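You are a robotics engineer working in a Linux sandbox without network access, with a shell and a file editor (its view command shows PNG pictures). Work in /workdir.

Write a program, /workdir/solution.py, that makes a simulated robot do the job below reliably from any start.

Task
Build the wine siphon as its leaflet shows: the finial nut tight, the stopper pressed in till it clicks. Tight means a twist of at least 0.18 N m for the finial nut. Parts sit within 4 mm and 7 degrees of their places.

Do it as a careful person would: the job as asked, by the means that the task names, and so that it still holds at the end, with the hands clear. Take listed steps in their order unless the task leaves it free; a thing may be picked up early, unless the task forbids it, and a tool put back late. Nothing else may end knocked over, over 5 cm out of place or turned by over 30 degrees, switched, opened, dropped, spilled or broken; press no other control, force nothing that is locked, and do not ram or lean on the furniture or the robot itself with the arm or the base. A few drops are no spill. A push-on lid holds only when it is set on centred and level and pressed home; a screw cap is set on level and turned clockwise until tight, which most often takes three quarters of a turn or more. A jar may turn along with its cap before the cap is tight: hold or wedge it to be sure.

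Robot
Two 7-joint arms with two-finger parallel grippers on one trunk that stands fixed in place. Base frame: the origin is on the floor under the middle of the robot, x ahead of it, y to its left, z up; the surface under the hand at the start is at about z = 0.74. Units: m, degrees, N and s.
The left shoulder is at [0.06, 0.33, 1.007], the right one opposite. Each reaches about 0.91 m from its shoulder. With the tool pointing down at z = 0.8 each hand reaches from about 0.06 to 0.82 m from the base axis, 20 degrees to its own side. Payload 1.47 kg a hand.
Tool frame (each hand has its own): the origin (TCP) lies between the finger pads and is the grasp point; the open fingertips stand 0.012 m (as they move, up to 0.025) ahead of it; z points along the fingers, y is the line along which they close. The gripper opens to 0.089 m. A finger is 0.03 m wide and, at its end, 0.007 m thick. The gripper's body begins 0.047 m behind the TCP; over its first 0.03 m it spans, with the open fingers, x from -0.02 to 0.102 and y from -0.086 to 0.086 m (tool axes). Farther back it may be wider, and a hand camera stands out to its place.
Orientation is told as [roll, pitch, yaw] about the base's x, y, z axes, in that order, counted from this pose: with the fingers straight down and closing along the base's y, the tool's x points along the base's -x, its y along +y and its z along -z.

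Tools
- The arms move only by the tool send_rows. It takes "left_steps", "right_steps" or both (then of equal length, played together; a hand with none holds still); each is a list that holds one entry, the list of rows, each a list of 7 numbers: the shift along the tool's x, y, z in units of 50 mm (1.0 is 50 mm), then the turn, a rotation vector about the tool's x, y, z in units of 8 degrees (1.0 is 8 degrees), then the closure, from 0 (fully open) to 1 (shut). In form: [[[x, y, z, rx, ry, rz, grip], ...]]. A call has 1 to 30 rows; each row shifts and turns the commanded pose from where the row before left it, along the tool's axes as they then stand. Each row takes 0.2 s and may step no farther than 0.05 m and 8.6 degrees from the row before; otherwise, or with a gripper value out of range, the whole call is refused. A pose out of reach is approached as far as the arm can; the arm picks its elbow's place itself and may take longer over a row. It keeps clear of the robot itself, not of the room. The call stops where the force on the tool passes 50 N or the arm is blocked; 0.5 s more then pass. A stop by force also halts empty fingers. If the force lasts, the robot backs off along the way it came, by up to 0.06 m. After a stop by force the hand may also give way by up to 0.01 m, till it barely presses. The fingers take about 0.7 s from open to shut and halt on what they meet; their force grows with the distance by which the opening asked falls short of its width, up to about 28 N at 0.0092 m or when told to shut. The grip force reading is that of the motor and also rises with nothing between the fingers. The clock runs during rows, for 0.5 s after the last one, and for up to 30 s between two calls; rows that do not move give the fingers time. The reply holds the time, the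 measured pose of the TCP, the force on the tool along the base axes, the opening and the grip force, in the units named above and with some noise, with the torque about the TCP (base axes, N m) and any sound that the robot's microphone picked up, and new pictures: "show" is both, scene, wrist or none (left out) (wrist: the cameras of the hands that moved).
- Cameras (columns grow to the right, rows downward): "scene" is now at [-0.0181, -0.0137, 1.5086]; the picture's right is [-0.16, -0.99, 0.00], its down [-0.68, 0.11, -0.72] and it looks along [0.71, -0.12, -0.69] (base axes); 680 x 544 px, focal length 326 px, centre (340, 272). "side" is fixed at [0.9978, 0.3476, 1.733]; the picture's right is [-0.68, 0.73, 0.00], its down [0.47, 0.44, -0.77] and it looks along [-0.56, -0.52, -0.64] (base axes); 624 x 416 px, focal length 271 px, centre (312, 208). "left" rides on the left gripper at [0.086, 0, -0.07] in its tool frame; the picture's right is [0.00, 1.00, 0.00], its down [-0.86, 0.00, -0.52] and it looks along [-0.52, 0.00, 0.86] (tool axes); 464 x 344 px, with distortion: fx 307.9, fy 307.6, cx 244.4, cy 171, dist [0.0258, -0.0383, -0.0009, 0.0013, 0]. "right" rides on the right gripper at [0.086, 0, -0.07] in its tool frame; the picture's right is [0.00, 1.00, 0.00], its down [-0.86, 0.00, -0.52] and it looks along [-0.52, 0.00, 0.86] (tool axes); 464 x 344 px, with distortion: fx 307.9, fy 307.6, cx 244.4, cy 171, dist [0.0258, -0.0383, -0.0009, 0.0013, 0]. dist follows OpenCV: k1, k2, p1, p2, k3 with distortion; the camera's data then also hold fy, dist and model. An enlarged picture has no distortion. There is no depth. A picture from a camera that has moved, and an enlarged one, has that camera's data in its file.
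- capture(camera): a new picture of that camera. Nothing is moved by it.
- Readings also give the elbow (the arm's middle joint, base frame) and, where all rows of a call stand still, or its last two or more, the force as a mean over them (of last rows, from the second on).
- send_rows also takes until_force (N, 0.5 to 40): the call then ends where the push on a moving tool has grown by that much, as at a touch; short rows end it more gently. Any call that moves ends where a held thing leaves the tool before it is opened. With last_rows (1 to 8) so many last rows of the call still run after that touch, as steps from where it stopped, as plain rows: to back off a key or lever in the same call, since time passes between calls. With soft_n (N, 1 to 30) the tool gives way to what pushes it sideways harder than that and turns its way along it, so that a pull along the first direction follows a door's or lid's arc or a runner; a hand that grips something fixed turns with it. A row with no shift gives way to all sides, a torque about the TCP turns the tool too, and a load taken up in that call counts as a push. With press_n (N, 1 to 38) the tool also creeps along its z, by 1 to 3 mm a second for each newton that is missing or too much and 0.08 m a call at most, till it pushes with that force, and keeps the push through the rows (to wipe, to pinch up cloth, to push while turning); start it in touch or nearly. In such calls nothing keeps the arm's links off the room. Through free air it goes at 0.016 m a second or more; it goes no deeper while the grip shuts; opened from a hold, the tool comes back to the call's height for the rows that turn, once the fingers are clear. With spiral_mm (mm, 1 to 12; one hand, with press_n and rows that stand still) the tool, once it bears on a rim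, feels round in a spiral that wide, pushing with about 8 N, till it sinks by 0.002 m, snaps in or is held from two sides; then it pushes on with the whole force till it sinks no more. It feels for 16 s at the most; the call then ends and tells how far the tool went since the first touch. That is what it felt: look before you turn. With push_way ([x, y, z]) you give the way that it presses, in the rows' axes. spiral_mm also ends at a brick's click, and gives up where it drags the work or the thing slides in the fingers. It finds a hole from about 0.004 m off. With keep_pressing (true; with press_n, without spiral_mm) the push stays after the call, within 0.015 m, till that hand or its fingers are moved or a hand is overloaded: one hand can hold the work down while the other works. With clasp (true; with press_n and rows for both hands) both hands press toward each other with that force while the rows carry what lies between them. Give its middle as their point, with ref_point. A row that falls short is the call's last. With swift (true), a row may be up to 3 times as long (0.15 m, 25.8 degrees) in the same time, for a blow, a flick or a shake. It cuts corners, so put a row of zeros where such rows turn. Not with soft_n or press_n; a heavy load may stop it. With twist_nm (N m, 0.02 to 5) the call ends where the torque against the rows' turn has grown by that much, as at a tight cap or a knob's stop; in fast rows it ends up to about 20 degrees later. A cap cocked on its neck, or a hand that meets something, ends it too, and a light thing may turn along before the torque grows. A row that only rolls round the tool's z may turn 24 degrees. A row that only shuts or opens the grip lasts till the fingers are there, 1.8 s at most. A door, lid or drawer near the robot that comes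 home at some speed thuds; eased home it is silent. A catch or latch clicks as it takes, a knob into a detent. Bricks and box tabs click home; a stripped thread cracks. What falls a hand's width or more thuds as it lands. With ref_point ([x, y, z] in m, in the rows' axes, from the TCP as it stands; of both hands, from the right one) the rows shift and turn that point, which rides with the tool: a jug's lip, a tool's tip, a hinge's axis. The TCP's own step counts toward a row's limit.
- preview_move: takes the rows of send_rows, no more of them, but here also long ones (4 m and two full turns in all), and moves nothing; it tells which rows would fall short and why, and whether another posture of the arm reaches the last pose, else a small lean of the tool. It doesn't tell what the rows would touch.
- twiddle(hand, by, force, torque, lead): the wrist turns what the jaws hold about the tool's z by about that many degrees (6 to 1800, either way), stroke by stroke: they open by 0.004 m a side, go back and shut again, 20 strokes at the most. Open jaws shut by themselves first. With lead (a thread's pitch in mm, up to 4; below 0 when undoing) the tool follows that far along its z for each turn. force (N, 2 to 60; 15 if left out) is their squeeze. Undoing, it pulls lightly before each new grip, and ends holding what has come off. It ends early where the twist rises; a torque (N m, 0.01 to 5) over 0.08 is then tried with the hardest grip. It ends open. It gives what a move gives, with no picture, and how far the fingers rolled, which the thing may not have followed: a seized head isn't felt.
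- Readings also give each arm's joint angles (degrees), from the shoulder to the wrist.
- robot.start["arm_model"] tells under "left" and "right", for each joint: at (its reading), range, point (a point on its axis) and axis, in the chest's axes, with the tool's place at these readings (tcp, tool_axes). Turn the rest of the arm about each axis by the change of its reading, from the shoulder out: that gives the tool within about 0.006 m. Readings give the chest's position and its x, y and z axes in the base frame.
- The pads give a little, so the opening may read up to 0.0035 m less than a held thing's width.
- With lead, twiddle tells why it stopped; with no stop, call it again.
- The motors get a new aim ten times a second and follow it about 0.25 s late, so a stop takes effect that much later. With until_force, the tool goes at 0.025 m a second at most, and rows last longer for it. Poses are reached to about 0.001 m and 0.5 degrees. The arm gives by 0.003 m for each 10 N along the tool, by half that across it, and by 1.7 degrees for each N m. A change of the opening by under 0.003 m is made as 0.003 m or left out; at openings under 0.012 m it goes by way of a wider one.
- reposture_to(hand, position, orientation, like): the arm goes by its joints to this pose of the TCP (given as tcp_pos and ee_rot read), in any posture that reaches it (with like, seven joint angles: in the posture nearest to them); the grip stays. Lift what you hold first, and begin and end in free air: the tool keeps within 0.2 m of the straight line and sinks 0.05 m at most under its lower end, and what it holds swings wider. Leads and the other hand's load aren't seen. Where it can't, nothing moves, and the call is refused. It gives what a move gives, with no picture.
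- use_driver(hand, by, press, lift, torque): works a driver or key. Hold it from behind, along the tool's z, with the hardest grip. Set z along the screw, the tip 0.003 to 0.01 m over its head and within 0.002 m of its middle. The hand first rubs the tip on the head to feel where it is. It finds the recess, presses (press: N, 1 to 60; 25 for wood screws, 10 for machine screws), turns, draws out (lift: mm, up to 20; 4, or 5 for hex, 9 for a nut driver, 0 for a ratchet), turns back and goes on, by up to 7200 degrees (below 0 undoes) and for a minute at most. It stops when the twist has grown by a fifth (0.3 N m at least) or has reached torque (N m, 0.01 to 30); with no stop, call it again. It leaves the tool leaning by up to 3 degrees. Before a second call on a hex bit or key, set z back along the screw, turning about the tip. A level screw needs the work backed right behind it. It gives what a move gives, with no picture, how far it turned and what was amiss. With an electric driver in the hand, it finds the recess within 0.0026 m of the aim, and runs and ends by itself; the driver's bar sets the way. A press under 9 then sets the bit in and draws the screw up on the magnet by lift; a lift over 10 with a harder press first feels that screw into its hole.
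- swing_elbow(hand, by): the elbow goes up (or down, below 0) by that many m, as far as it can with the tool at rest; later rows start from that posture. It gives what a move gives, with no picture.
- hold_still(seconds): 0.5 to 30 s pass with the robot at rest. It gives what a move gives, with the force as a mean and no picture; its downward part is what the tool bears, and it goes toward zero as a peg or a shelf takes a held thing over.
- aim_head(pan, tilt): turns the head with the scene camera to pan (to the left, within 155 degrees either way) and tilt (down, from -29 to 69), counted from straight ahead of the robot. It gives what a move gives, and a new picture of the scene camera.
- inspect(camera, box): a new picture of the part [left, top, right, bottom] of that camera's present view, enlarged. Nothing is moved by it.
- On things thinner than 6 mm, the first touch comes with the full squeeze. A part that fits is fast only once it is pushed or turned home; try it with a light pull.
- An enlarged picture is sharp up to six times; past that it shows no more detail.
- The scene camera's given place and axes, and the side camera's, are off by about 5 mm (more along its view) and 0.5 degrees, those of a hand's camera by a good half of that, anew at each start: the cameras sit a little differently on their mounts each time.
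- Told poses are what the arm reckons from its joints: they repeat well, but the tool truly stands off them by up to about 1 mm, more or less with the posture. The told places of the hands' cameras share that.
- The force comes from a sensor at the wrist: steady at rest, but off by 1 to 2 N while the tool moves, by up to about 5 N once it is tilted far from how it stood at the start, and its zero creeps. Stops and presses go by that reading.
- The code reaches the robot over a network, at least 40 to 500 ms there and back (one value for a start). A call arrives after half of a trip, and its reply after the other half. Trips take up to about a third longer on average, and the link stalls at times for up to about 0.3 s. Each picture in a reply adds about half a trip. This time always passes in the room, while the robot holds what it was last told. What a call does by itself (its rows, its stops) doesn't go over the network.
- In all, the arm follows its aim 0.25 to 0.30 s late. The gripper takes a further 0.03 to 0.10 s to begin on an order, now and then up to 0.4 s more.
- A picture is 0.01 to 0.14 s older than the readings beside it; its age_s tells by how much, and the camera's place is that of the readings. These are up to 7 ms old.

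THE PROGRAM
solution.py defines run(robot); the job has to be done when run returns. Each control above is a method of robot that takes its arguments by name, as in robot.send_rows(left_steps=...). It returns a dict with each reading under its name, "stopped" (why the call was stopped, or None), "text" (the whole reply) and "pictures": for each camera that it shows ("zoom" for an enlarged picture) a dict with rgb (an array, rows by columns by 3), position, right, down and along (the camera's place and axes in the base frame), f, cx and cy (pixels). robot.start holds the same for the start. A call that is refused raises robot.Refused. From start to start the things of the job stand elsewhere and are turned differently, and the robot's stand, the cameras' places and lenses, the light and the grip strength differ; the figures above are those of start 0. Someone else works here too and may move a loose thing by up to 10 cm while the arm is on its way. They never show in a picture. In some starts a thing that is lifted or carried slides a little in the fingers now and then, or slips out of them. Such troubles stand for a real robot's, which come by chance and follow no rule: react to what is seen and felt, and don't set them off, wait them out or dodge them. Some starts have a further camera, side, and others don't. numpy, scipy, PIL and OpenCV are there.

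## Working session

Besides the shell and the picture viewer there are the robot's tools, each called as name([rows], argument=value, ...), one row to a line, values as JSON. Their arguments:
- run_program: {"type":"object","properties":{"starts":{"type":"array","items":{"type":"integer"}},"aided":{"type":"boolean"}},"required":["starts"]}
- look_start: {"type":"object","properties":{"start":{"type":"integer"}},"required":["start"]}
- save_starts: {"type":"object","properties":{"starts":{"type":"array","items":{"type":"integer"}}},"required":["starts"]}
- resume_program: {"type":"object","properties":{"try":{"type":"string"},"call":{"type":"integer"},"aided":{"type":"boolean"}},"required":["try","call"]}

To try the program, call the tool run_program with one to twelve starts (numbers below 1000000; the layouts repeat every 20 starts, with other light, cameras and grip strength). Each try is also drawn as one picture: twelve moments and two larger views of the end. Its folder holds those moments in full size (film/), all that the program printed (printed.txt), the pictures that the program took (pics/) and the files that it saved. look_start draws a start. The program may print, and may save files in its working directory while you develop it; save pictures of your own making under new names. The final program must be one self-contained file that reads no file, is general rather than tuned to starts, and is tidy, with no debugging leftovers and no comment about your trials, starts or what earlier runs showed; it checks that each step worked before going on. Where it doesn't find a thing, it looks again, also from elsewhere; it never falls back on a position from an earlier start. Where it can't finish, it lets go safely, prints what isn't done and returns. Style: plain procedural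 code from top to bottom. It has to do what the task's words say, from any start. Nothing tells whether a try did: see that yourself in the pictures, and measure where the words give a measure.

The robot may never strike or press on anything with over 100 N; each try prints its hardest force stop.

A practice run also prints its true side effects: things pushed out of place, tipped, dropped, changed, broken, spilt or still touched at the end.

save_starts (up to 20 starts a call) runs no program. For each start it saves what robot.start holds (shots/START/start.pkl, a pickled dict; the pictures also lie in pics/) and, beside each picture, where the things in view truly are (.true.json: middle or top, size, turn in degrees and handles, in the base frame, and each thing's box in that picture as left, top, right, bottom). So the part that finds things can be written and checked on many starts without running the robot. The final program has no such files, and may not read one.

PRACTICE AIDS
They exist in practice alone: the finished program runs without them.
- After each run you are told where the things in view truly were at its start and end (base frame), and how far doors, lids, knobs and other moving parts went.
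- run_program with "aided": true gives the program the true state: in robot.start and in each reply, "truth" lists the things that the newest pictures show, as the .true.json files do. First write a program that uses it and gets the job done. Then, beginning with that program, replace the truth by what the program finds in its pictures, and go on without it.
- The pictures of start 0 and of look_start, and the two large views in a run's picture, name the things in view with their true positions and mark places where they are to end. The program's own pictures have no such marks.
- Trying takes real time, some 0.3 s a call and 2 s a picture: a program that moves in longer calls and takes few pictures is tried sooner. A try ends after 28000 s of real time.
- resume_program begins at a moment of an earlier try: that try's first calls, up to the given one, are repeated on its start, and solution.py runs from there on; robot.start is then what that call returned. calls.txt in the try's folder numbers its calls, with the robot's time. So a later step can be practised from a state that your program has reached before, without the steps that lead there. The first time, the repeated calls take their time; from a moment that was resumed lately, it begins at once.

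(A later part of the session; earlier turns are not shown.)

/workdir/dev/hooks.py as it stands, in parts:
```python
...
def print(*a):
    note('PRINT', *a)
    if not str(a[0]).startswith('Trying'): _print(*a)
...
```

run_program(starts=[200,201,202,203,204,205,206,207,208,209,210,211])

```text
start 200: the program ran to its end; ended at 772 s after 299 calls; force stops 0; side effects: none; picture: runs/022_start200/film.png
truly, at the start (base frame, m): copper drip dish middle [0.495, -0.07, 0.747], turned -24.0 degrees; stoneware tasting cup middle [0.498, 0.073, 0.764], turned 38.0 degrees; square iron post middle [0.633, 0.108, 0.813], turned -96.0 degrees; ring arm middle [0.644, -0.285, 0.746], turned 11.0 degrees; iron vine leaf middle [0.508, -0.331, 0.746], turned 18.0 degrees; cork ring middle [0.671, -0.467, 0.749], turned -94.0 degrees; siphon flask middle [0.65, 0.282, 0.823], turned 84.0 degrees; ice tube middle [0.642, 0.202, 0.786], turned 84.0 degrees; finial nut middle [0.503, -0.183, 0.753], turned -90.0 degrees; tube stopper middle [0.637, 0.156, 0.757], turned 84.0 degrees; parts holder middle [0.642, 0.2, 0.768], turned -96.0 degrees; siphon foot middle [0.63, -0.09, 0.768], turned -90.0 degrees; tap leaflet middle [0.811, 0.13, 0.873], turned 90.0 degrees
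truly, at the end (base frame, m): copper drip dish middle [0.631, -0.049, 0.763], turned -24.0 degrees; stoneware tasting cup middle [0.63, -0.049, 0.784], turned 39.0 degrees; square iron post middle [0.63, -0.139, 0.824], turned -90.0 degrees; ring arm middle [0.632, -0.083, 0.863], turned -92.0 degrees; iron vine leaf middle [0.629, -0.164, 0.876], turned -94.0 degrees; cork ring middle [0.632, -0.05, 0.87], turned -94.0 degrees; siphon flask middle [0.632, -0.05, 0.906], turned 30.0 degrees; ice tube middle [0.634, -0.051, 0.954], turned 44.0 degrees; finial nut middle [0.63, -0.138, 0.899], turned 105.0 degrees; tube stopper middle [0.634, -0.05, 0.998], turned -3.0 degrees
The siphon is built.

start 201: the program ran to its end; ended at 1293 s after 369 calls; force stops 0; side effects: none; picture: runs/022_start201/film.png
truly, at the start (base frame, m): copper drip dish middle [0.387, 0.002, 0.747], turned 103.0 degrees; stoneware tasting cup middle [0.384, 0.266, 0.764], turned -7.0 degrees; square iron post middle [0.555, 0.157, 0.813], turned -88.0 degrees; ring arm middle [0.578, -0.22, 0.746], turned -100.0 degrees; iron vine leaf middle [0.422, -0.166, 0.746], turned -92.0 degrees; cork ring middle [0.436, -0.497, 0.749], turned 156.0 degrees; siphon flask middle [0.55, 0.332, 0.823], turned 92.0 degrees; ice tube middle [0.552, 0.252, 0.786], turned 92.0 degrees; finial nut middle [0.629, -0.352, 0.753], turned 172.0 degrees; tube stopper middle [0.554, 0.205, 0.757], turned 92.0 degrees; parts holder middle [0.553, 0.249, 0.768], turned -88.0 degrees; siphon foot middle [0.53, 0.01, 0.768], turned -90.0 degrees; tap leaflet middle [0.711, 0.23, 0.873], turned 90.0 degrees; siphon leaflet middle [0.781, -0.24, 0.873], turned -88.0 degrees
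truly, at the end (base frame, m): copper drip dish middle [0.53, 0.05, 0.763], turned 103.0 degrees; stoneware tasting cup middle [0.53, 0.05, 0.784], turned -22.0 degrees; square iron post middle [0.53, -0.04, 0.824], turned -89.0 degrees; ring arm middle [0.529, 0.016, 0.864], turned -89.0 degrees; iron vine leaf middle [0.53, -0.065, 0.876], turned -90.0 degrees; cork ring middle [0.436, -0.497, 0.749], turned 156.0 degrees; siphon flask middle [0.55, 0.332, 0.823], turned 92.0 degrees; ice tube middle [0.552, 0.252, 0.786], turned 92.0 degrees; finial nut middle [0.53, -0.039, 0.899], turned -45.0 degrees; tube stopper middle [0.554, 0.205, 0.757], turned 92.0 degrees; basket pin middle [0.585, -0.52, 0.769], turned 90.0 degrees; parts holder middle [0.553, 0.249, 0.768], turned -88.0 degrees; basket pin middle [0.585, -0.57, 0.769], turned 90.0 degrees; pin block middle [0.585, -0.545, 0.751], turned 90.0 degrees
Trying again, as the right hand was stopped: stopped in row 7 (right hand): the held thing left the tool; the commanded pose is now the measured one.
Trying again, as the right hand was stopped: stopped in row 11 (right hand): the held thing left the tool; the commanded pose is now the measured one.
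Trying again, as the right hand falls short of [  0.403  -0.256   0.791 -45.      0.   ].
Trying again, as the right hand was stopped: stopped in row 7 (right hand): the held thing left the tool; the commanded pose is now the measured one.
Trying again, as no hand can take the cork.
Trying again, as no hand can take the cork.
Trying again, as no hand can take the cork.
Trying again, as no hand can take the cork.
Trying again, as no hand can take the cork.
Trying again, as no hand can take the cork.
Trying again, as no hand can take the cork.
Trying again, as no hand can take the cork.
Trying again, as no hand can take the cork.
Trying again, as no hand can take the cork.
Trying again, as no hand can take the cork.
Trying again, as no hand can take the cork.
Giving up, as the cork could not be set in its place.
Not done: cork, flask, tube, stopper.

start 202: the program ran to its end; ended at 723 s after 293 calls; force stops 0; side effects: none; picture: runs/022_start202/film.png
truly, at the start (base frame, m): copper drip dish middle [0.354, 0.126, 0.747], turned 99.0 degrees; stoneware tasting cup middle [0.424, 0.245, 0.764], turned 48.0 degrees; square iron post middle [0.51, 0.129, 0.813], turned -95.0 degrees; ring arm middle [0.403, -0.231, 0.746], turned 96.0 degrees; iron vine leaf middle [0.389, -0.059, 0.746], turned 163.0 degrees; cork ring middle [0.454, -0.498, 0.749], turned 151.0 degrees; siphon flask middle [0.524, 0.303, 0.823], turned 85.0 degrees; ice tube middle [0.517, 0.223, 0.786], turned 85.0 degrees; finial nut middle [0.508, -0.378, 0.753], turned -90.0 degrees; tube stopper middle [0.514, 0.176, 0.757], turned 85.0 degrees; siphon foot middle [0.53, -0.09, 0.768], turned -90.0 degrees; parts holder middle [0.517, 0.221, 0.768], turned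 -95.0 degrees; tap leaflet middle [0.711, 0.13, 0.873], turned 90.0 degrees; siphon leaflet middle [0.707, -0.348, 0.873], turned -88.0 degrees
truly, at the end (base frame, m): copper drip dish middle [0.53, -0.051, 0.763], turned 99.0 degrees; stoneware tasting cup middle [0.53, -0.051, 0.784], turned 47.0 degrees; square iron post middle [0.53, -0.139, 0.824], turned -90.0 degrees; ring arm middle [0.53, -0.083, 0.863], turned -90.0 degrees; iron vine leaf middle [0.529, -0.164, 0.876], turned -91.0 degrees; cork ring middle [0.529, -0.049, 0.87], turned -164.0 degrees; siphon flask middle [0.53, -0.05, 0.906], turned 75.0 degrees; ice tube middle [0.529, -0.049, 0.954], turned 38.0 degrees; finial nut middle [0.529, -0.138, 0.899], turned -179.0 degrees; tube stopper middle [0.529, -0.048, 0.998], turned 74.0 degrees; parts holder middle [0.517, 0.221, 0.768], turned -95.0 degrees; basket pin middle [0.585, -0.62, 0.769], turned 90.0 degrees; siphon leaflet middle [0.707, -0.348, 0.873], turned -88.0 degrees
The siphon is built.

start 203: the program ran to its end; ended at 801 s after 324 calls; force stops 0; side effects: none; picture: runs/022_start203/film.png
truly, at the start (base frame, m): copper drip dish middle [0.381, 0.071, 0.747], turned 30.0 degrees; stoneware tasting cup middle [0.402, -0.162, 0.764], turned 94.0 degrees; square iron post middle [0.519, 0.072, 0.813], turned -84.0 degrees; ring arm middle [0.548, -0.388, 0.746], turned -73.0 degrees; iron vine leaf middle [0.543, -0.556, 0.746], turned 26.0 degrees; cork ring middle [0.407, -0.535, 0.749], turned -161.0 degrees; siphon flask middle [0.501, 0.246, 0.823], turned 96.0 degrees; ice tube middle [0.509, 0.167, 0.786], turned 96.0 degrees; finial nut middle [0.421, -0.268, 0.753],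 turned -107.0 degrees; tube stopper middle [0.514, 0.12, 0.757], turned 96.0 degrees; parts holder middle [0.509, 0.164, 0.768], turned -84.0 degrees; siphon foot middle [0.53, -0.14, 0.768], turned -90.0 degrees; tap leaflet middle [0.711, 0.08, 0.873], turned 90.0 degrees; siphon leaflet middle [0.739, -0.392, 0.873], turned -90.0 degrees
truly, at the end (base frame, m): copper drip dish middle [0.53, -0.101, 0.763], turned 30.0 degrees; stoneware tasting cup middle [0.53, -0.101, 0.784], turned 94.0 degrees; square iron post middle [0.53, -0.189, 0.824], turned -90.0 degrees; ring arm middle [0.53, -0.134, 0.863], turned -90.0 degrees; iron vine leaf middle [0.529, -0.214, 0.876], turned -91.0 degrees; cork ring middle [0.53, -0.1, 0.87], turned -162.0 degrees; siphon flask middle [0.529, -0.1, 0.906], turned 60.0 degrees; ice tube middle [0.53, -0.1, 0.954], turned 90.0 degrees; finial nut middle [0.53, -0.188, 0.899], turned -109.0 degrees; tube stopper middle [0.53, -0.099, 0.998], turned 106.0 degrees; parts holder middle [0.509, 0.164, 0.768], turned -84.0 degrees
The siphon is built.

start 204: the program ran to its end; ended at 548 s after 183 calls; force stops 0; side effects: none; picture: runs/022_start204/film.png
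truly, at the start (base frame, m): copper drip dish middle [0.415, 0.24, 0.747], turned -102.0 degrees; stoneware tasting cup middle [0.458, 0.054, 0.764], turned -5.0 degrees; square iron post middle [0.54, 0.121, 0.813], turned -90.0 degrees; ring arm middle [0.59, -0.491, 0.746], turned -57.0 degrees; iron vine leaf middle [0.365, -0.385, 0.746], turned 93.0 degrees; cork ring middle [0.496, -0.28, 0.749], turned -49.0 degrees; siphon flask middle [0.541, 0.296, 0.823], turned 90.0 degrees; ice tube middle [0.54, 0.216, 0.786], turned 90.0 degrees; finial nut middle [0.488, -0.411, 0.753], turned -80.0 degrees; tube stopper middle [0.54, 0.169, 0.757], turned 90.0 degrees; parts holder middle [0.54, 0.213, 0.768], turned -90.0 degrees; tap leaflet middle [0.711, 0.13, 0.873], turned 90.0 degrees; siphon foot middle [0.53, -0.09, 0.768], turned -90.0 degrees
truly, at the end (base frame, m): copper drip dish middle [0.53, -0.05, 0.763], turned -114.0 degrees; stoneware tasting cup middle [0.529, -0.051, 0.784], turned -4.0 degrees; square iron post middle [0.539, 0.17, 0.815], turned -90.0 degrees; ring arm middle [0.59, -0.491, 0.746], turned -57.0 degrees; iron vine leaf middle [0.365, -0.385, 0.746], turned 93.0 degrees; cork ring middle [0.496, -0.28, 0.749], turned -49.0 degrees; siphon flask middle [0.541, 0.296, 0.823], turned 90.0 degrees; ice tube middle [0.54, 0.217, 0.786], turned 90.0 degrees; finial nut middle [0.386, -0.275, 0.757], turned -79.0 degrees; tube stopper middle [0.54, 0.169, 0.757], turned 90.0 degrees; parts holder middle [0.54, 0.213, 0.768], turned -90.0 degrees; basket pin middle [0.585, -0.62, 0.769], turned 90.0 degrees
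Trying again, as the right hand was stopped: stopped in row 10 (right hand): the held thing left the tool; the commanded pose is now the measured one.
Trying again, as the left hand falls short of [0.642 0.115 0.99  6.005 0.   ].
Trying again, as no hand can take the post.
Trying again, as no hand can take the post.
Trying again, as no hand can take the post.
Trying again, as no hand can take the post.
Trying again, as no hand can take the post.
Trying again, as no hand can take the post.
Trying again, as no hand can take the post.
Trying again, as no hand can take the post.
Trying again, as no hand can take the post.
Trying again, as no hand can take the post.
Giving up, as the post could not be set in its place.
Not done: post, arm, leaf, nut, cork, flask, tube, stopper.

start 205: the program ran to its end; ended at 774 s after 306 calls; force stops 0; side effects: none; picture: runs/022_start205/film.png
truly, at the start (base frame, m): copper drip dish middle [0.537, 0.154, 0.747], turned -25.0 degrees; stoneware tasting cup middle [0.534, 0.268, 0.764], turned 179.0 degrees; square iron post middle [0.698, 0.052, 0.813], turned -89.0 degrees; ring arm middle [0.615, -0.289, 0.746], turned -84.0 degrees; iron vine leaf middle [0.571, 0.061, 0.746], turned 166.0 degrees; cork ring middle [0.582, -0.523, 0.749], turned 50.0 degrees; siphon flask middle [0.695, 0.227, 0.823], turned 91.0 degrees; ice tube middle [0.696, 0.147, 0.786], turned 91.0 degrees; finial nut middle [0.548, -0.398, 0.753], turned -71.0 degrees; tube stopper middle [0.697, 0.1, 0.757], turned 91.0 degrees; siphon foot middle [0.68, -0.09, 0.768], turned -90.0 degrees; siphon leaflet middle [0.879, -0.321, 0.873], turned -97.0 degrees; parts holder middle [0.696, 0.144, 0.768], turned -89.0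 degrees
truly, at the end (base frame, m): copper drip dish middle [0.681, -0.049, 0.763], turned -40.0 degrees; stoneware tasting cup middle [0.68, -0.049, 0.784], turned 149.0 degrees; square iron post middle [0.68, -0.139, 0.824], turned -90.0 degrees; ring arm middle [0.681, -0.083, 0.863], turned -91.0 degrees; iron vine leaf middle [0.68, -0.164, 0.876], turned -91.0 degrees; cork ring middle [0.682, -0.05, 0.87], turned 51.0 degrees; siphon flask middle [0.683, -0.051, 0.906], turned 45.0 degrees; ice tube middle [0.682, -0.052, 0.954], turned 120.0 degrees; finial nut middle [0.68, -0.138, 0.899], turned -104.0 degrees; tube stopper middle [0.683, -0.051, 0.998], turned 119.0 degrees
The siphon is built.

start 206: the program ran to its end; ended at 714 s after 249 calls; force stops 0; side effects: none; picture: runs/022_start206/film.png
truly, at the start (base frame, m): copper drip dish middle [0.564, -0.093, 0.747], turned 139.0 degrees; stoneware tasting cup middle [0.546, 0.088, 0.764], turned -152.0 degrees; square iron post middle [0.665, 0.106, 0.813], turned -98.0 degrees; ring arm middle [0.71, -0.474, 0.746], turned -24.0 degrees; iron vine leaf middle [0.587, -0.281, 0.746], turned 91.0 degrees; cork ring middle [0.741, -0.278, 0.749], turned -59.0 degrees; siphon flask middle [0.688, 0.279, 0.823], turned 82.0 degrees; ice tube middle [0.678, 0.2, 0.786], turned 82.0 degrees; finial nut middle [0.645, -0.379, 0.753], turned 23.0 degrees; tube stopper middle [0.672, 0.154, 0.757], turned 82.0 degrees
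truly, at the end (base frame, m): copper drip dish middle [0.68, -0.05, 0.763], turned 138.0 degrees; stoneware tasting cup middle [0.679, -0.049, 0.784], turned -152.0 degrees; square iron post middle [0.68, -0.139, 0.824], turned -90.0 degrees; ring arm middle [0.68, -0.083, 0.861], turned -90.0 degrees; iron vine leaf middle [0.679, -0.164, 0.874], turned -90.0 degrees; cork ring middle [0.741, -0.278, 0.749], turned -59.0 degrees; siphon flask middle [0.688, 0.279, 0.823], turned 82.0 degrees; ice tube middle [0.678, 0.2, 0.786], turned 82.0 degrees; finial nut middle [0.832, -0.089, 0.754], turned 95.0 degrees; tube stopper middle [0.671, 0.154, 0.757], turned 82.0 degrees
Trying again, as the nut does not run on its thread: the grip shut on nothing.
Trying again, as no hand can take the nut.
Trying again, as no hand can take the nut.
Trying again, as no hand can take the nut.
Trying again, as no hand can take the nut.
Trying again, as no hand can take the nut.
Trying again, as no hand can take the nut.
Trying again, as no hand can take the nut.
Trying again, as no hand can take the nut.
Trying again, as no hand can take the nut.
Trying again, as no hand can take the nut.
Trying again, as no hand can take the nut.
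Giving up, as the nut could not be set in its place.
Not done: nut, cork, flask, tube, stopper.

start 207: the program ran to its end; ended at 821 s after 317 calls; force stops 0; side effects: none; picture: runs/022_start207/film.png
truly, at the start (base frame, m): copper drip dish middle [0.364, 0.183, 0.747], turned 178.0 degrees; stoneware tasting cup middle [0.373, 0.431, 0.764], turned -46.0 degrees; square iron post middle [0.488, 0.257, 0.813], turned -85.0 degrees; ring arm middle [0.478, -0.161, 0.746], turned -114.0 degrees; iron vine leaf middle [0.368, -0.336, 0.746], turned 34.0 degrees; cork ring middle [0.336, -0.033, 0.749], turned -18.0 degrees; siphon flask middle [0.472, 0.431, 0.823], turned 95.0 degrees; ice tube middle [0.479, 0.351, 0.786], turned 95.0 degrees; finial nut middle [0.369, -0.219, 0.753], turned 63.0 degrees; tube stopper middle [0.484, 0.304, 0.757], turned 95.0 degrees; parts holder middle [0.479, 0.349, 0.768], turned -85.0 degrees; tap leaflet middle [0.661, 0.28, 0.873], turned 90.0 degrees; siphon foot middle [0.48, 0.06, 0.768], turned -90.0 degrees; siphon leaflet middle [0.681, -0.188, 0.873], turned -89.0 degrees
truly, at the end (base frame, m): copper drip dish middle [0.48, 0.1, 0.763], turned 177.0 degrees; stoneware tasting cup middle [0.48, 0.095, 0.784], turned -121.0 degrees; square iron post middle [0.48, 0.011, 0.824], turned -90.0 degrees; ring arm middle [0.48, 0.066, 0.863], turned -91.0 degrees; iron vine leaf middle [0.48, -0.014, 0.876], turned -91.0 degrees; cork ring middle [0.48, 0.1, 0.87], turned -33.0 degrees; siphon flask middle [0.48, 0.099, 0.906], turned 91.0 degrees; ice tube middle [0.479, 0.1, 0.954], turned 89.0 degrees; finial nut middle [0.48, 0.012, 0.899], turned 105.0 degrees; tube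 stopper middle [0.479, 0.101, 0.998], turned 59.0 degrees; parts holder middle [0.479, 0.349, 0.768], turned -85.0 degrees; basket pin middle [0.535, -0.47, 0.769], turned 90.0 degrees; basket pin middle [0.535, -0.52, 0.769], turned 90.0 degrees; pin block middle [0.535, -0.495, 0.751], turned 90.0 degrees; spindle wing nut middle [0.535, -0.62, 0.752], turned 90.0 degrees; tap leaflet middle [0.661, 0.28, 0.873], turned 90.0 degrees
The siphon is built.

start 208: the program ran to its end; ended at 786 s after 298 calls; force stops 0; side effects: none; picture: runs/022_start208/film.png
truly, at the start (base frame, m): copper drip dish middle [0.475, 0.184, 0.747], turned 78.0 degrees; stoneware tasting cup middle [0.461, 0.001, 0.764], turned -71.0 degrees; square iron post middle [0.596, 0.074, 0.813], turned -93.0 degrees; ring arm middle [0.549, -0.323, 0.746], turned -70.0 degrees; iron vine leaf middle [0.452, -0.559, 0.746], turned 106.0 degrees; cork ring middle [0.428, -0.43, 0.749], turned -114.0 degrees; siphon flask middle [0.605, 0.249, 0.823], turned 87.0 degrees; ice tube middle [0.601, 0.169, 0.786], turned 87.0 degrees; finial nut middle [0.427, -0.293, 0.753], turned -79.0 degrees; tube stopper middle [0.599, 0.122, 0.757], turned 87.0 degrees; siphon foot middle [0.58, -0.09, 0.768], turned -90.0 degrees
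truly, at the end (base frame, m): copper drip dish middle [0.581, -0.05, 0.763], turned 77.0 degrees; stoneware tasting cup middle [0.579, -0.05, 0.784], turned -72.0 degrees; square iron post middle [0.58, -0.139, 0.824], turned -90.0 degrees; ring arm middle [0.58, -0.083, 0.863], turned -90.0 degrees; iron vine leaf middle [0.579, -0.164, 0.876], turned -90.0 degrees; cork ring middle [0.58, -0.05, 0.87], turned -98.0 degrees; siphon flask middle [0.581, -0.05, 0.906], turned 45.0 degrees; ice tube middle [0.58, -0.05, 0.954], turned 44.0 degrees; finial nut middle [0.58, -0.138, 0.899], turned -106.0 degrees; tube stopper middle [0.581, -0.05, 0.998], turned 90.0 degrees
The siphon is built.

start 209: the program ran to its end; ended at 730 s after 299 calls; force stops 0; side effects: none; picture: runs/022_start209/film.png
truly, at the start (base frame, m): copper drip dish middle [0.521, 0.071, 0.747], turned 114.0 degrees; stoneware tasting cup middle [0.495, -0.028, 0.764], turned -160.0 degrees; square iron post middle [0.618, 0.18, 0.813], turned -68.0 degrees; ring arm middle [0.614, -0.316, 0.746], turned -82.0 degrees; iron vine leaf middle [0.493, -0.118, 0.746], turned 39.0 degrees; cork ring middle [0.496, -0.416, 0.749], turned -141.0 degrees; siphon flask middle [0.554, 0.343, 0.823], turned 112.0 degrees; ice tube middle [0.583, 0.269, 0.786], turned 112.0 degrees; finial nut middle [0.636, -0.196, 0.753], turned -15.0 degrees; tube stopper middle [0.6, 0.225, 0.757], turned 112.0 degrees; parts holder middle [0.584, 0.266, 0.768], turned -68.0 degrees; siphon foot middle [0.63, -0.04, 0.768], turned -90.0 degrees; tap leaflet middle [0.811, 0.18, 0.873], turned 90.0 degrees
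truly, at the end (base frame, m): copper drip dish middle [0.631, 0.0, 0.763], turned 114.0 degrees; stoneware tasting cup middle [0.631, 0.001, 0.784], turned -160.0 degrees; square iron post middle [0.63, -0.089, 0.824], turned -90.0 degrees; ring arm middle [0.631, -0.033, 0.863], turned -90.0 degrees; iron vine leaf middle [0.63, -0.114, 0.876], turned -90.0 degrees; cork ring middle [0.632, 0.0, 0.87], turned -112.0 degrees; siphon flask middle [0.632, -0.001, 0.906], turned 76.0 degrees; ice tube middle [0.632, -0.001, 0.954], turned 60.0 degrees; finial nut middle [0.631, -0.088, 0.899], turned -73.0 degrees; tube stopper middle [0.633, -0.001, 0.998], turned 135.0 degrees; parts holder middle [0.584, 0.266, 0.768], turned -68.0 degrees
The siphon is built.

start 210: the program ran to its end; ended at 798 s after 337 calls; force stops 0; side effects: none; picture: runs/022_start210/film.png
truly, at the start (base frame, m): copper drip dish middle [0.366, -0.031, 0.747], turned 85.0 degrees; stoneware tasting cup middle [0.378, 0.297, 0.764], turned 28.0 degrees; square iron post middle [0.464, 0.073, 0.813], turned -96.0 degrees; ring arm middle [0.437, -0.318, 0.746], turned 36.0 degrees; iron vine leaf middle [0.35, -0.158, 0.746], turned -102.0 degrees; cork ring middle [0.435, -0.472, 0.749], turned 77.0 degrees; siphon flask middle [0.483, 0.247, 0.823], turned 84.0 degrees; ice tube middle [0.474, 0.168, 0.786], turned 84.0 degrees; finial nut middle [0.512, -0.47, 0.753], turned -151.0 degrees; tube stopper middle [0.469, 0.121, 0.757], turned 84.0 degrees; parts holder middle [0.474, 0.165, 0.768], turned -96.0 degrees; siphon foot middle [0.48, -0.09, 0.768], turned -90.0 degrees; tap leaflet middle [0.661, 0.13, 0.873], turned 90.0 degrees; siphon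 leaflet middle [0.679, -0.341, 0.873], turned -89.0 degrees
truly, at the end (base frame, m): copper drip dish middle [0.48, -0.051, 0.763], turned 84.0 degrees; stoneware tasting cup middle [0.48, -0.052, 0.784], turned 28.0 degrees; square iron post middle [0.48, -0.139, 0.824], turned -90.0 degrees; ring arm middle [0.48, -0.084, 0.863], turned -90.0 degrees; iron vine leaf middle [0.48, -0.164, 0.876], turned -91.0 degrees; cork ring middle [0.48, -0.05, 0.87], turned 120.0 degrees; siphon flask middle [0.481, -0.05, 0.906], turned 75.0 degrees; ice tube middle [0.479, -0.05, 0.954], turned 75.0 degrees; finial nut middle [0.48, -0.138, 0.899], turned -138.0 degrees; tube stopper middle [0.479, -0.05, 0.998], turned 45.0 degrees; basket pin middle [0.535, -0.62, 0.769], turned 90.0 degrees; parts holder middle [0.474, 0.165, 0.768], turned -96.0 degrees; siphon leaflet middle [0.679, -0.341, 0.873], turned -89.0 degrees; basket pin middle [0.535, -0.67, 0.769], turned 90.0 degrees; pin block middle [0.535, -0.645, 0.751], turned 90.0 degrees
The siphon is built.

start 211: the program ran to its end; ended at 725 s after 297 calls; force stops 0; side effects: none; picture: runs/022_start211/film.png
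truly, at the start (base frame, m): copper drip dish middle [0.437, 0.116, 0.747], turned -175.0 degrees; stoneware tasting cup middle [0.372, 0.204, 0.764], turned -111.0 degrees; square iron post middle [0.546, 0.07, 0.813], turned -88.0 degrees; ring arm middle [0.436, -0.296, 0.746], turned -97.0 degrees; iron vine leaf middle [0.373, -0.012, 0.746], turned 175.0 degrees; cork ring middle [0.48, -0.503, 0.749], turned -129.0 degrees; siphon flask middle [0.54, 0.245, 0.823], turned 92.0 degrees; ice tube middle [0.543, 0.165, 0.786], turned 92.0 degrees; finial nut middle [0.43, -0.158, 0.753], turned 67.0 degrees; tube stopper middle [0.544, 0.118, 0.757], turned 92.0 degrees; parts holder middle [0.543, 0.162, 0.768], turned -88.0 degrees; siphon foot middle [0.53, -0.09, 0.768], turned -90.0 degrees; tap leaflet middle [0.711, 0.13, 0.873], turned 90.0 degrees
truly, at the end (base frame, m): copper drip dish middle [0.53, -0.05, 0.763], turned -176.0 degrees; stoneware tasting cup middle [0.529, -0.051, 0.784], turned -110.0 degrees; square iron post middle [0.53, -0.139, 0.824], turned -90.0 degrees; ring arm middle [0.531, -0.084, 0.863], turned -90.0 degrees; iron vine leaf middle [0.53, -0.164, 0.876], turned -91.0 degrees; cork ring middle [0.531, -0.05, 0.87], turned -86.0 degrees; siphon flask middle [0.531, -0.051, 0.906], turned 90.0 degrees; ice tube middle [0.53, -0.05, 0.954], turned 60.0 degrees; finial nut middle [0.531, -0.138, 0.899], turned 121.0 degrees; tube stopper middle [0.531, -0.049, 0.998], turned 61.0 degrees; basket pin middle [0.585, -0.62, 0.769], turned 90.0 degrees; parts holder middle [0.543, 0.162, 0.768], turned -88.0 degrees
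The siphon is built.
```

View /workdir/runs/022_start204/film.png

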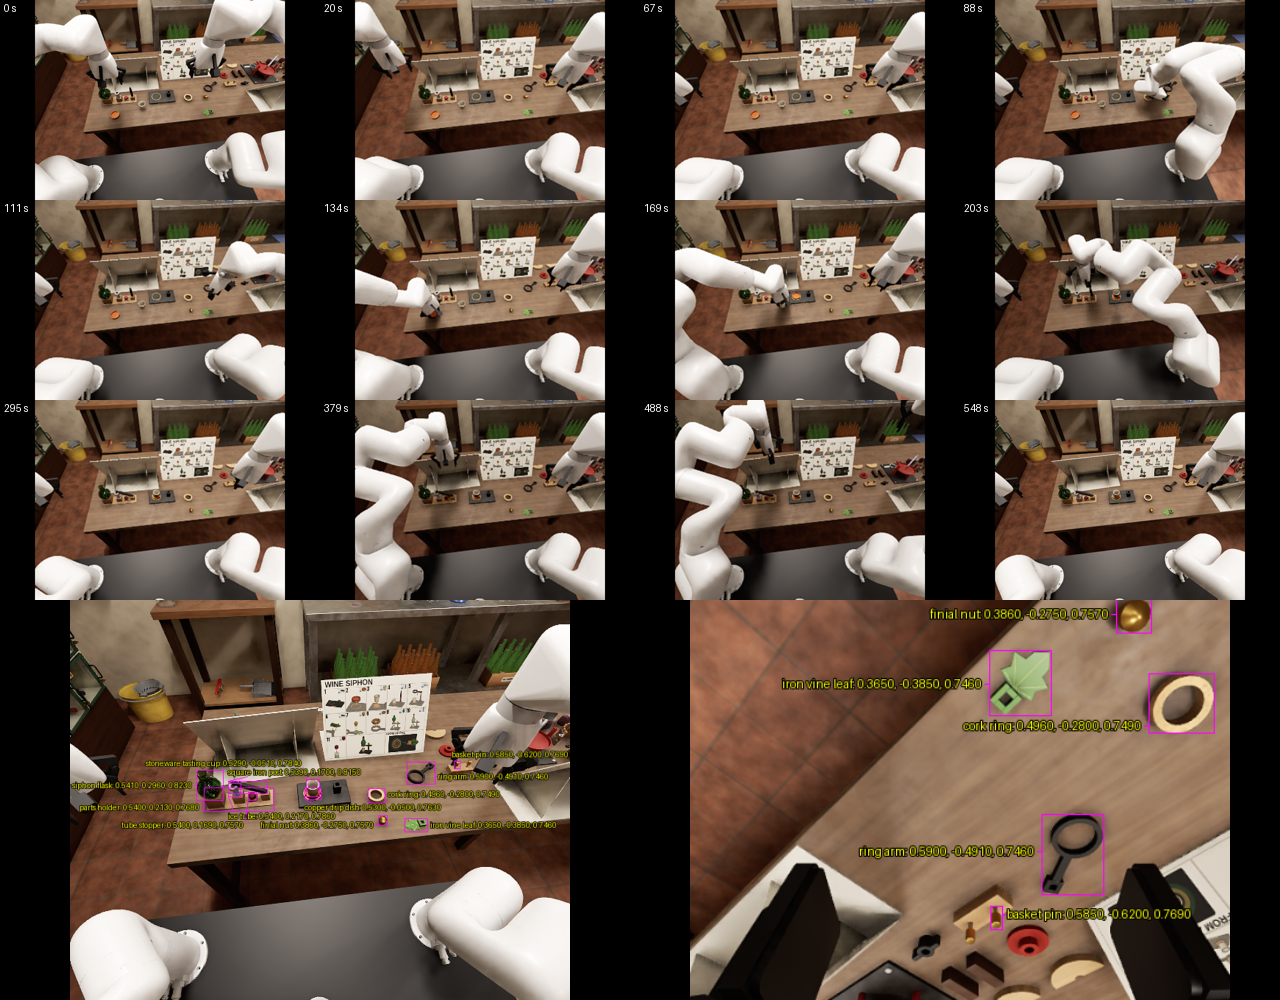

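```bash
cd /workdir/runs; ls 022_start204 022_start204/pics | head -40; cat 022_start204/calls.txt | cut -c1-200 | sed -n 95,185p
```

```text
022_start204:
calls.txt
film
film.png
pics
printed.txt
solution.py

022_start204/pics:
000_left.json
000_left.png
000_right.json
000_right.png
000_scene.json
000_scene.png
000_side.json
000_side.png
005_zoom.json
005_zoom.png
008_zoom.json
008_zoom.png
011_zoom.json
011_zoom.png
014_zoom.json
014_zoom.png
018_zoom.json
018_zoom.png
020_zoom.json
020_zoom.png
024_zoom.json
024_zoom.png
027_zoom.json
027_zoom.png
034_zoom.json
034_zoom.png
036_zoom.json
036_zoom.png
044_zoom.json
044_zoom.png
053_zoom.json
95 208.4 s send_rows
96 209.6 s send_rows
97 212.0 s send_rows
98 214.0 s send_rows
99 215.9 s send_rows
100 221.3 s send_rows
101 225.2 s send_rows
102 225.3 s inspect
103 228.4 s send_rows
104 228.5 s inspect
105 231.6 s send_rows
106 231.7 s inspect
107 259.6 s send_rows
108 259.6 s inspect
109 262.7 s send_rows
110 262.8 s inspect
111 265.9 s send_rows
112 266.0 s inspect
113 294.9 s send_rows
114 297.2 s send_rows
115 297.3 s inspect
116 300.5 s send_rows
117 300.5 s inspect
118 303.3 s send_rows
119 303.4 s inspect
120 306.5 s send_rows
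121 306.5 s inspect
122 309.5 s send_rows
123 311.7 s send_rows
124 311.8 s inspect
125 315.0 s send_rows
126 315.0 s inspect
127 317.8 s send_rows
128 317.9 s inspect
129 321.1 s send_rows
130 321.1 s inspect
131 324.1 s send_rows
132 358.6 s send_rows
133 358.6 s inspect
134 361.8 s send_rows
135 361.9 s inspect
136 365.1 s send_rows
137 365.1 s inspect
138 375.8 s send_rows
139 376.9 s hold_still
140 378.5 s send_rows
141 379.6 s hold_still
142 380.6 s send_rows
143 383.4 s send_rows
144 385.3 s send_rows
145 386.9 s send_rows
146 387.0 s inspect
147 390.2 s send_rows
148 390.2 s inspect
149 393.4 s send_rows
150 393.5 s inspect
151 406.8 s send_rows
152 406.9 s inspect
153 410.1 s send_rows
154 410.2 s inspect
155 413.4 s send_rows
156 413.4 s inspect
157 423.6 s send_rows
158 423.7 s inspect
159 426.8 s send_rows
160 426.9 s inspect
161 430.0 s send_rows
162 430.1 s inspect
163 447.1 s send_rows
164 450.0 s send_rows
165 457.3 s send_rows
166 460.2 s send_rows
167 467.7 s send_rows
168 470.6 s send_rows
169 477.9 s send_rows
170 480.8 s send_rows
171 488.1 s send_rows
172 491.0 s send_rows
173 498.6 s send_rows
174 500.3 s send_rows
175 504.5 s send_rows
176 512.0 s send_rows
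177 514.8 s send_rows
178 521.9 s send_rows
179 524.8 s send_rows
180 532.7 s send_rows
181 535.6 s send_rows
182 543.8 s send_rows
183 548.2 s send_rows
```

```bash
cd /workdir/runs/022_start204; ls pics | grep png | tr '\n' ' '; cat /workdir/dev/mont.py; python3 - <<'E'
import cv2,numpy as np,glob
fs=sorted(glob.glob('pics/*_zoom.png'))
fs=[f for f in fs if int(f[5:8])>=88][:12]
print(fs)
ims=[cv2.resize(cv2.imread(f),(464,344)) for f in fs]
for i,f in zip(ims,fs): cv2.putText(i,f[5:8],(4,22),0,0.7,(0,255,255),2)
while len(ims)%3: ims.append(ims[0]*0)
cv2.imwrite('/tmp/a.png',np.vstack([np.hstack(ims[i:i+3]) for i in range(0,len(ims),3)]))
E
```

```text
000_left.png 000_right.png 000_scene.png 000_side.png 005_zoom.png 008_zoom.png 011_zoom.png 014_zoom.png 018_zoom.png 020_zoom.png 024_zoom.png 027_zoom.png 034_zoom.png 036_zoom.png 044_zoom.png 053_zoom.png 061_zoom.png 063_zoom.png 074_zoom.png 077_zoom.png 085_zoom.png 088_zoom.png 091_zoom.png 099_zoom.png 101_zoom.png 108_zoom.png 113_zoom.png 115_zoom.png 127_zoom.png 130_zoom.png 132_zoom.png 135_zoom.png 137_zoom.png 139_zoom.png 143_zoom.png 145_zoom.png 147_zoom.png 149_zoom.png 153_zoom.png 155_zoom.png 157_zoom.png 159_zoom.png 163_zoom.png 165_zoom.png 167_zoom.png 177_zoom.png 179_zoom.png 181_zoom.png 184_zoom.png 186_zoom.png 188_zoom.png 190_zoom.png 192_zoom.png 195_zoom.png import sys
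from PIL import Image
out=sys.argv[1]; cols=int(sys.argv[2]); fs=sys.argv[3:]
rot=0; sc=1
while fs[0].startswith('-'):
    a=fs.pop(0)
    if a=='-r': rot=180
    if a.startswith('-s'): sc=float(a[2:])
ims=[Image.open(f).convert('RGB').rotate(rot) for f in fs]
if sc!=1: ims=[i.resize((int(i.width*sc),int(i.height*sc)),Image.LANCZOS) for i in ims]
w=max(i.width for i in ims); h=max(i.height for i in ims)
W=Image.new('RGB',(w*cols,h*((len(ims)+cols-1)//cols)))
for k,i in enumerate(ims): W.paste(i,((k%cols)*w,(k//cols)*h))
W.save(out)
['pics/088_zoom.png', 'pics/091_zoom.png', 'pics/099_zoom.png', 'pics/101_zoom.png', 'pics/108_zoom.png', 'pics/113_zoom.png', 'pics/115_zoom.png', 'pics/127_zoom.png', 'pics/130_zoom.png', 'pics/132_zoom.png', 'pics/135_zoom.png', 'pics/137_zoom.png']
```

View /tmp/a.png

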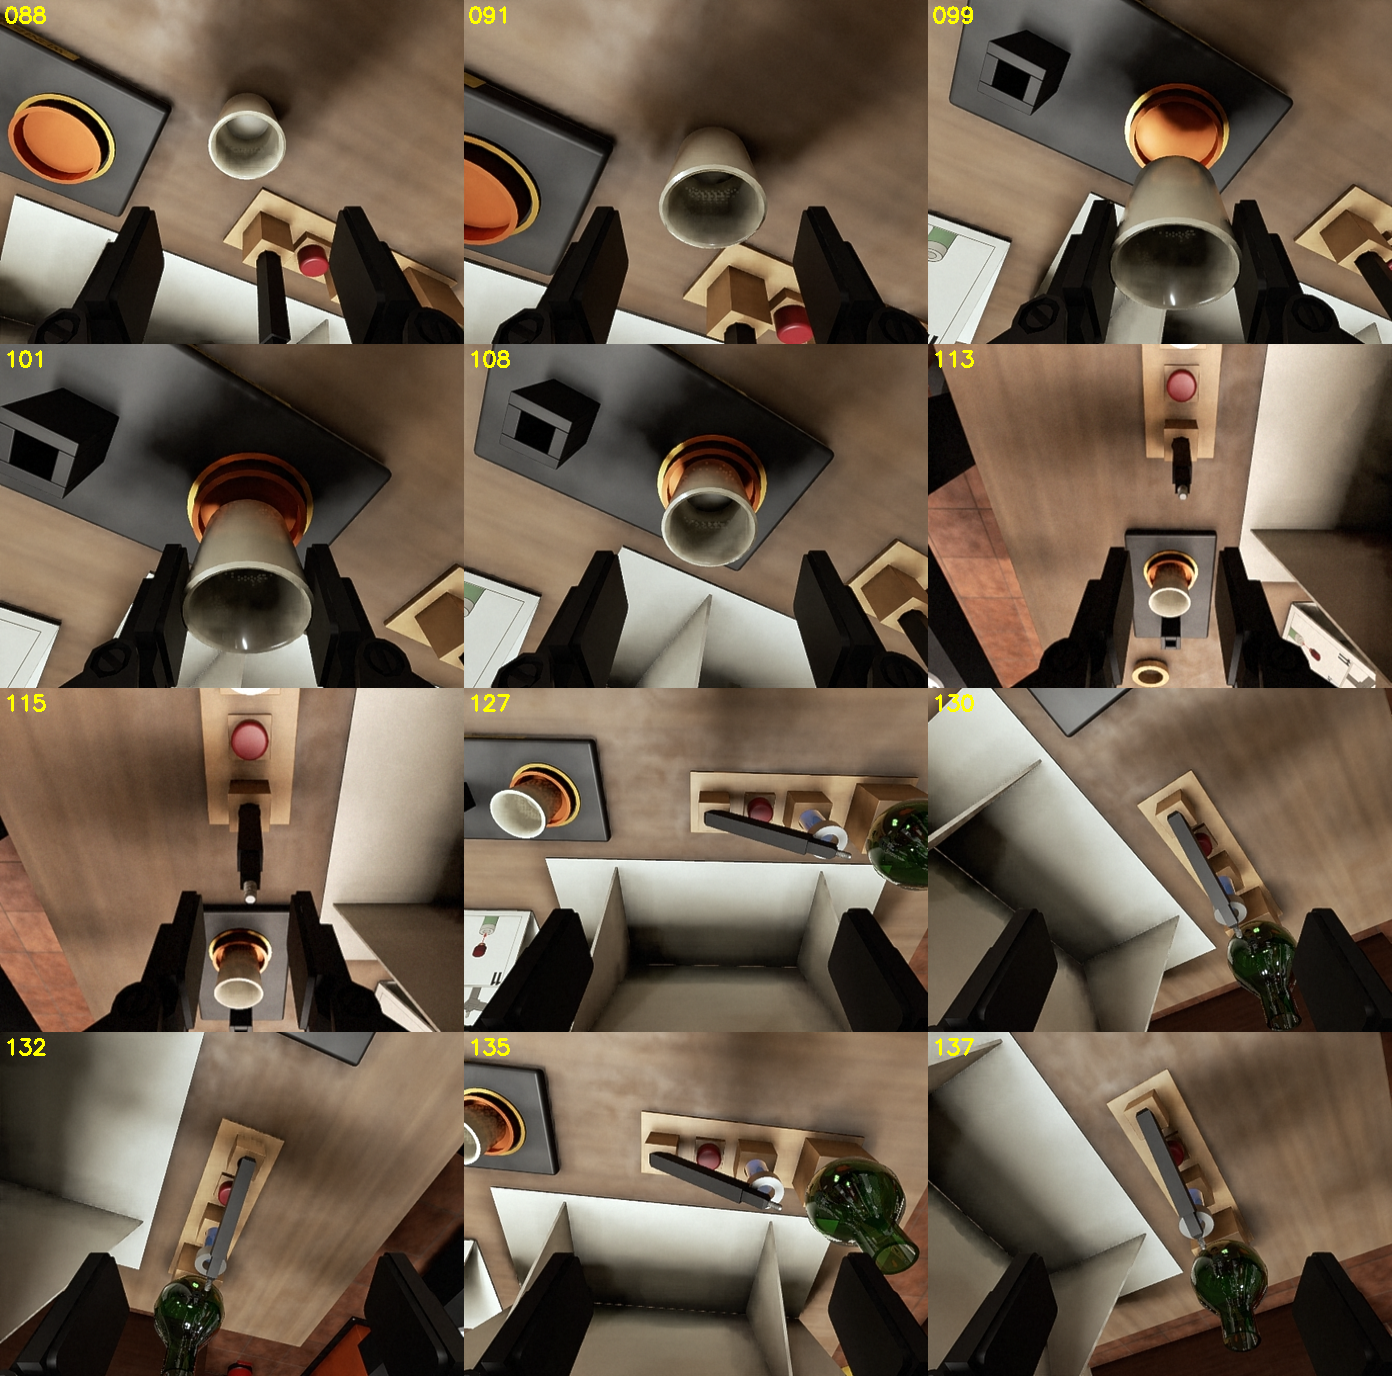

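```bash
cd /workdir/dev; cat > zs.py <<'E'
# montage of a final run's pictures: zs.py run first count [step]
import cv2,numpy as np,glob,sys
d=glob.glob('/workdir/runs/'+sys.argv[1]+'*')[0]
fs=sorted(glob.glob(d+'/pics/*_zoom.png'))
num=lambda f:int(f.split('/')[-1].split('_')[0])
if ',' in sys.argv[2]: fs=[f for f in fs if str(num(f)) in sys.argv[2].split(',')]
else: fs=[f for f in fs if num(f)>=int(sys.argv[2])][:int(sys.argv[3])]
ims=[cv2.resize(cv2.imread(f),(400,297),interpolation=cv2.INTER_AREA) for f in fs]
for i,f in zip(ims,fs): cv2.putText(i,str(num(f)),(4,22),0,0.7,(0,255,255),2)
while len(ims)%3: ims.append(ims[0]*0)
cv2.imwrite(sys.argv[4] if len(sys.argv)>4 else '/tmp/a.png',np.vstack([np.hstack(ims[i:i+3]) for i in range(0,len(ims),3)]))
E
for r in 201 206 207; do ls ../runs/022_start$r/pics | grep zoom.png | cut -c1-3 | tr '\n' ' '; echo; done; grep -n twiddle ../runs/022_start206/calls.txt ../runs/022_start201/calls.txt
```

```text
007 009 013 016 020 022 026 029 035 039 046 055 058 061 068 080 083 086 096 099 106 112 114 123 125 134 138 140 148 151 158 162 165 175 177 179 183 185 192 194 199 204 206 214 216 223 228 230 242 244 246 250 252 254 256 259 261 264 266 270 272 274 277 279 287 294 297 299 314 316 318 322 324 332 334 336 339 341 343 346 348 357 363 366 368 374 376 393 
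010 013 016 019 023 025 029 032 037 040 052 061 065 067 074 077 086 089 092 102 105 114 119 121 128 130 141 144 146 155 157 165 168 170 177 179 188 191 193 201 203 211 213 221 223 230 232 234 236 238 242 244 246 248 251 253 256 258 262 264 266 
008 010 014 017 021 023 027 030 035 038 047 054 059 062 073 075 083 087 089 098 100 109 113 115 127 129 136 141 143 153 155 164 168 170 177 179 188 191 193 200 202 211 213 235 239 241 246 248 251 257 261 263 273 275 280 285 288 290 299 301 310 317 320 322 332 334 352 360 
../runs/022_start206/calls.txt:192:192 408.8 s twiddle
../runs/022_start201/calls.txt:333:333 925.7 s twiddle
../runs/022_start201/calls.txt:335:335 962.6 s twiddle
../runs/022_start201/calls.txt:337:337 999.8 s twiddle
../runs/022_start201/calls.txt:339:339 1037.0 s twiddle
../runs/022_start201/calls.txt:341:341 1057.0 s twiddle
```

View /workdir/runs/022_start201/film.png

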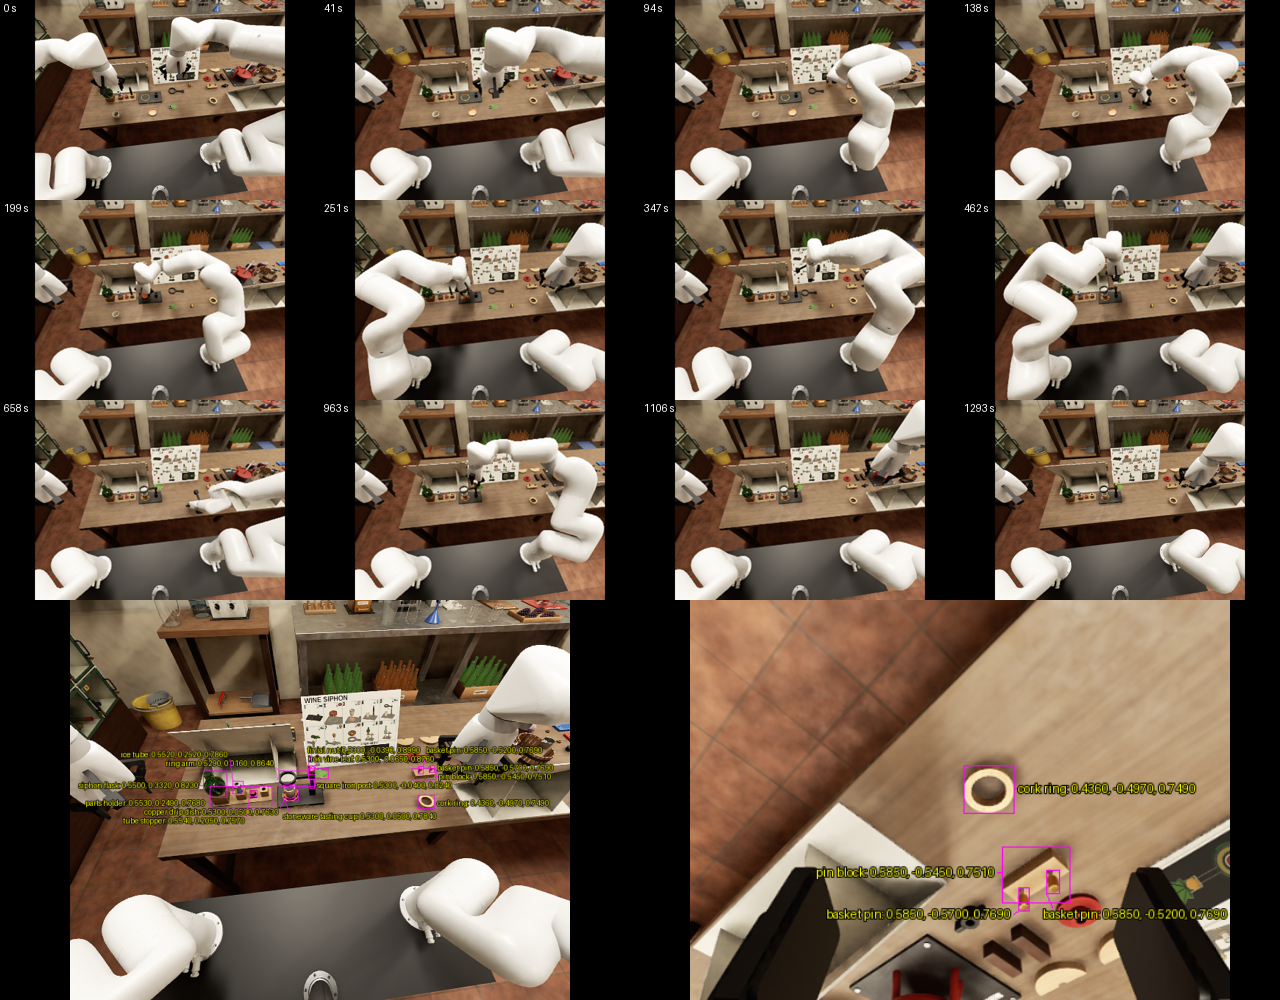

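```bash
cd /workdir/dev; python3 zs.py 022_start206 201 12; sed -n 176,200p ../runs/022_start206/calls.txt | tr '\n' ';'
```

```text
176 364.6 s send_rows;177 366.3 s send_rows;178 366.4 s inspect;179 368.9 s send_rows;180 369.0 s inspect;181 371.2 s send_rows;182 372.9 s send_rows;183 374.5 s send_rows;184 376.4 s send_rows;185 378.9 s send_rows;186 380.6 s send_rows;187 380.7 s inspect;188 383.1 s send_rows;189 383.2 s inspect;190 385.5 s send_rows;191 387.3 s send_rows;192 408.8 s twiddle;193 411.7 s send_rows;194 413.4 s send_rows;195 413.5 s inspect;196 416.5 s send_rows;197 416.6 s inspect;198 421.5 s send_rows;199 421.6 s inspect;200 424.9 s send_rows;
```

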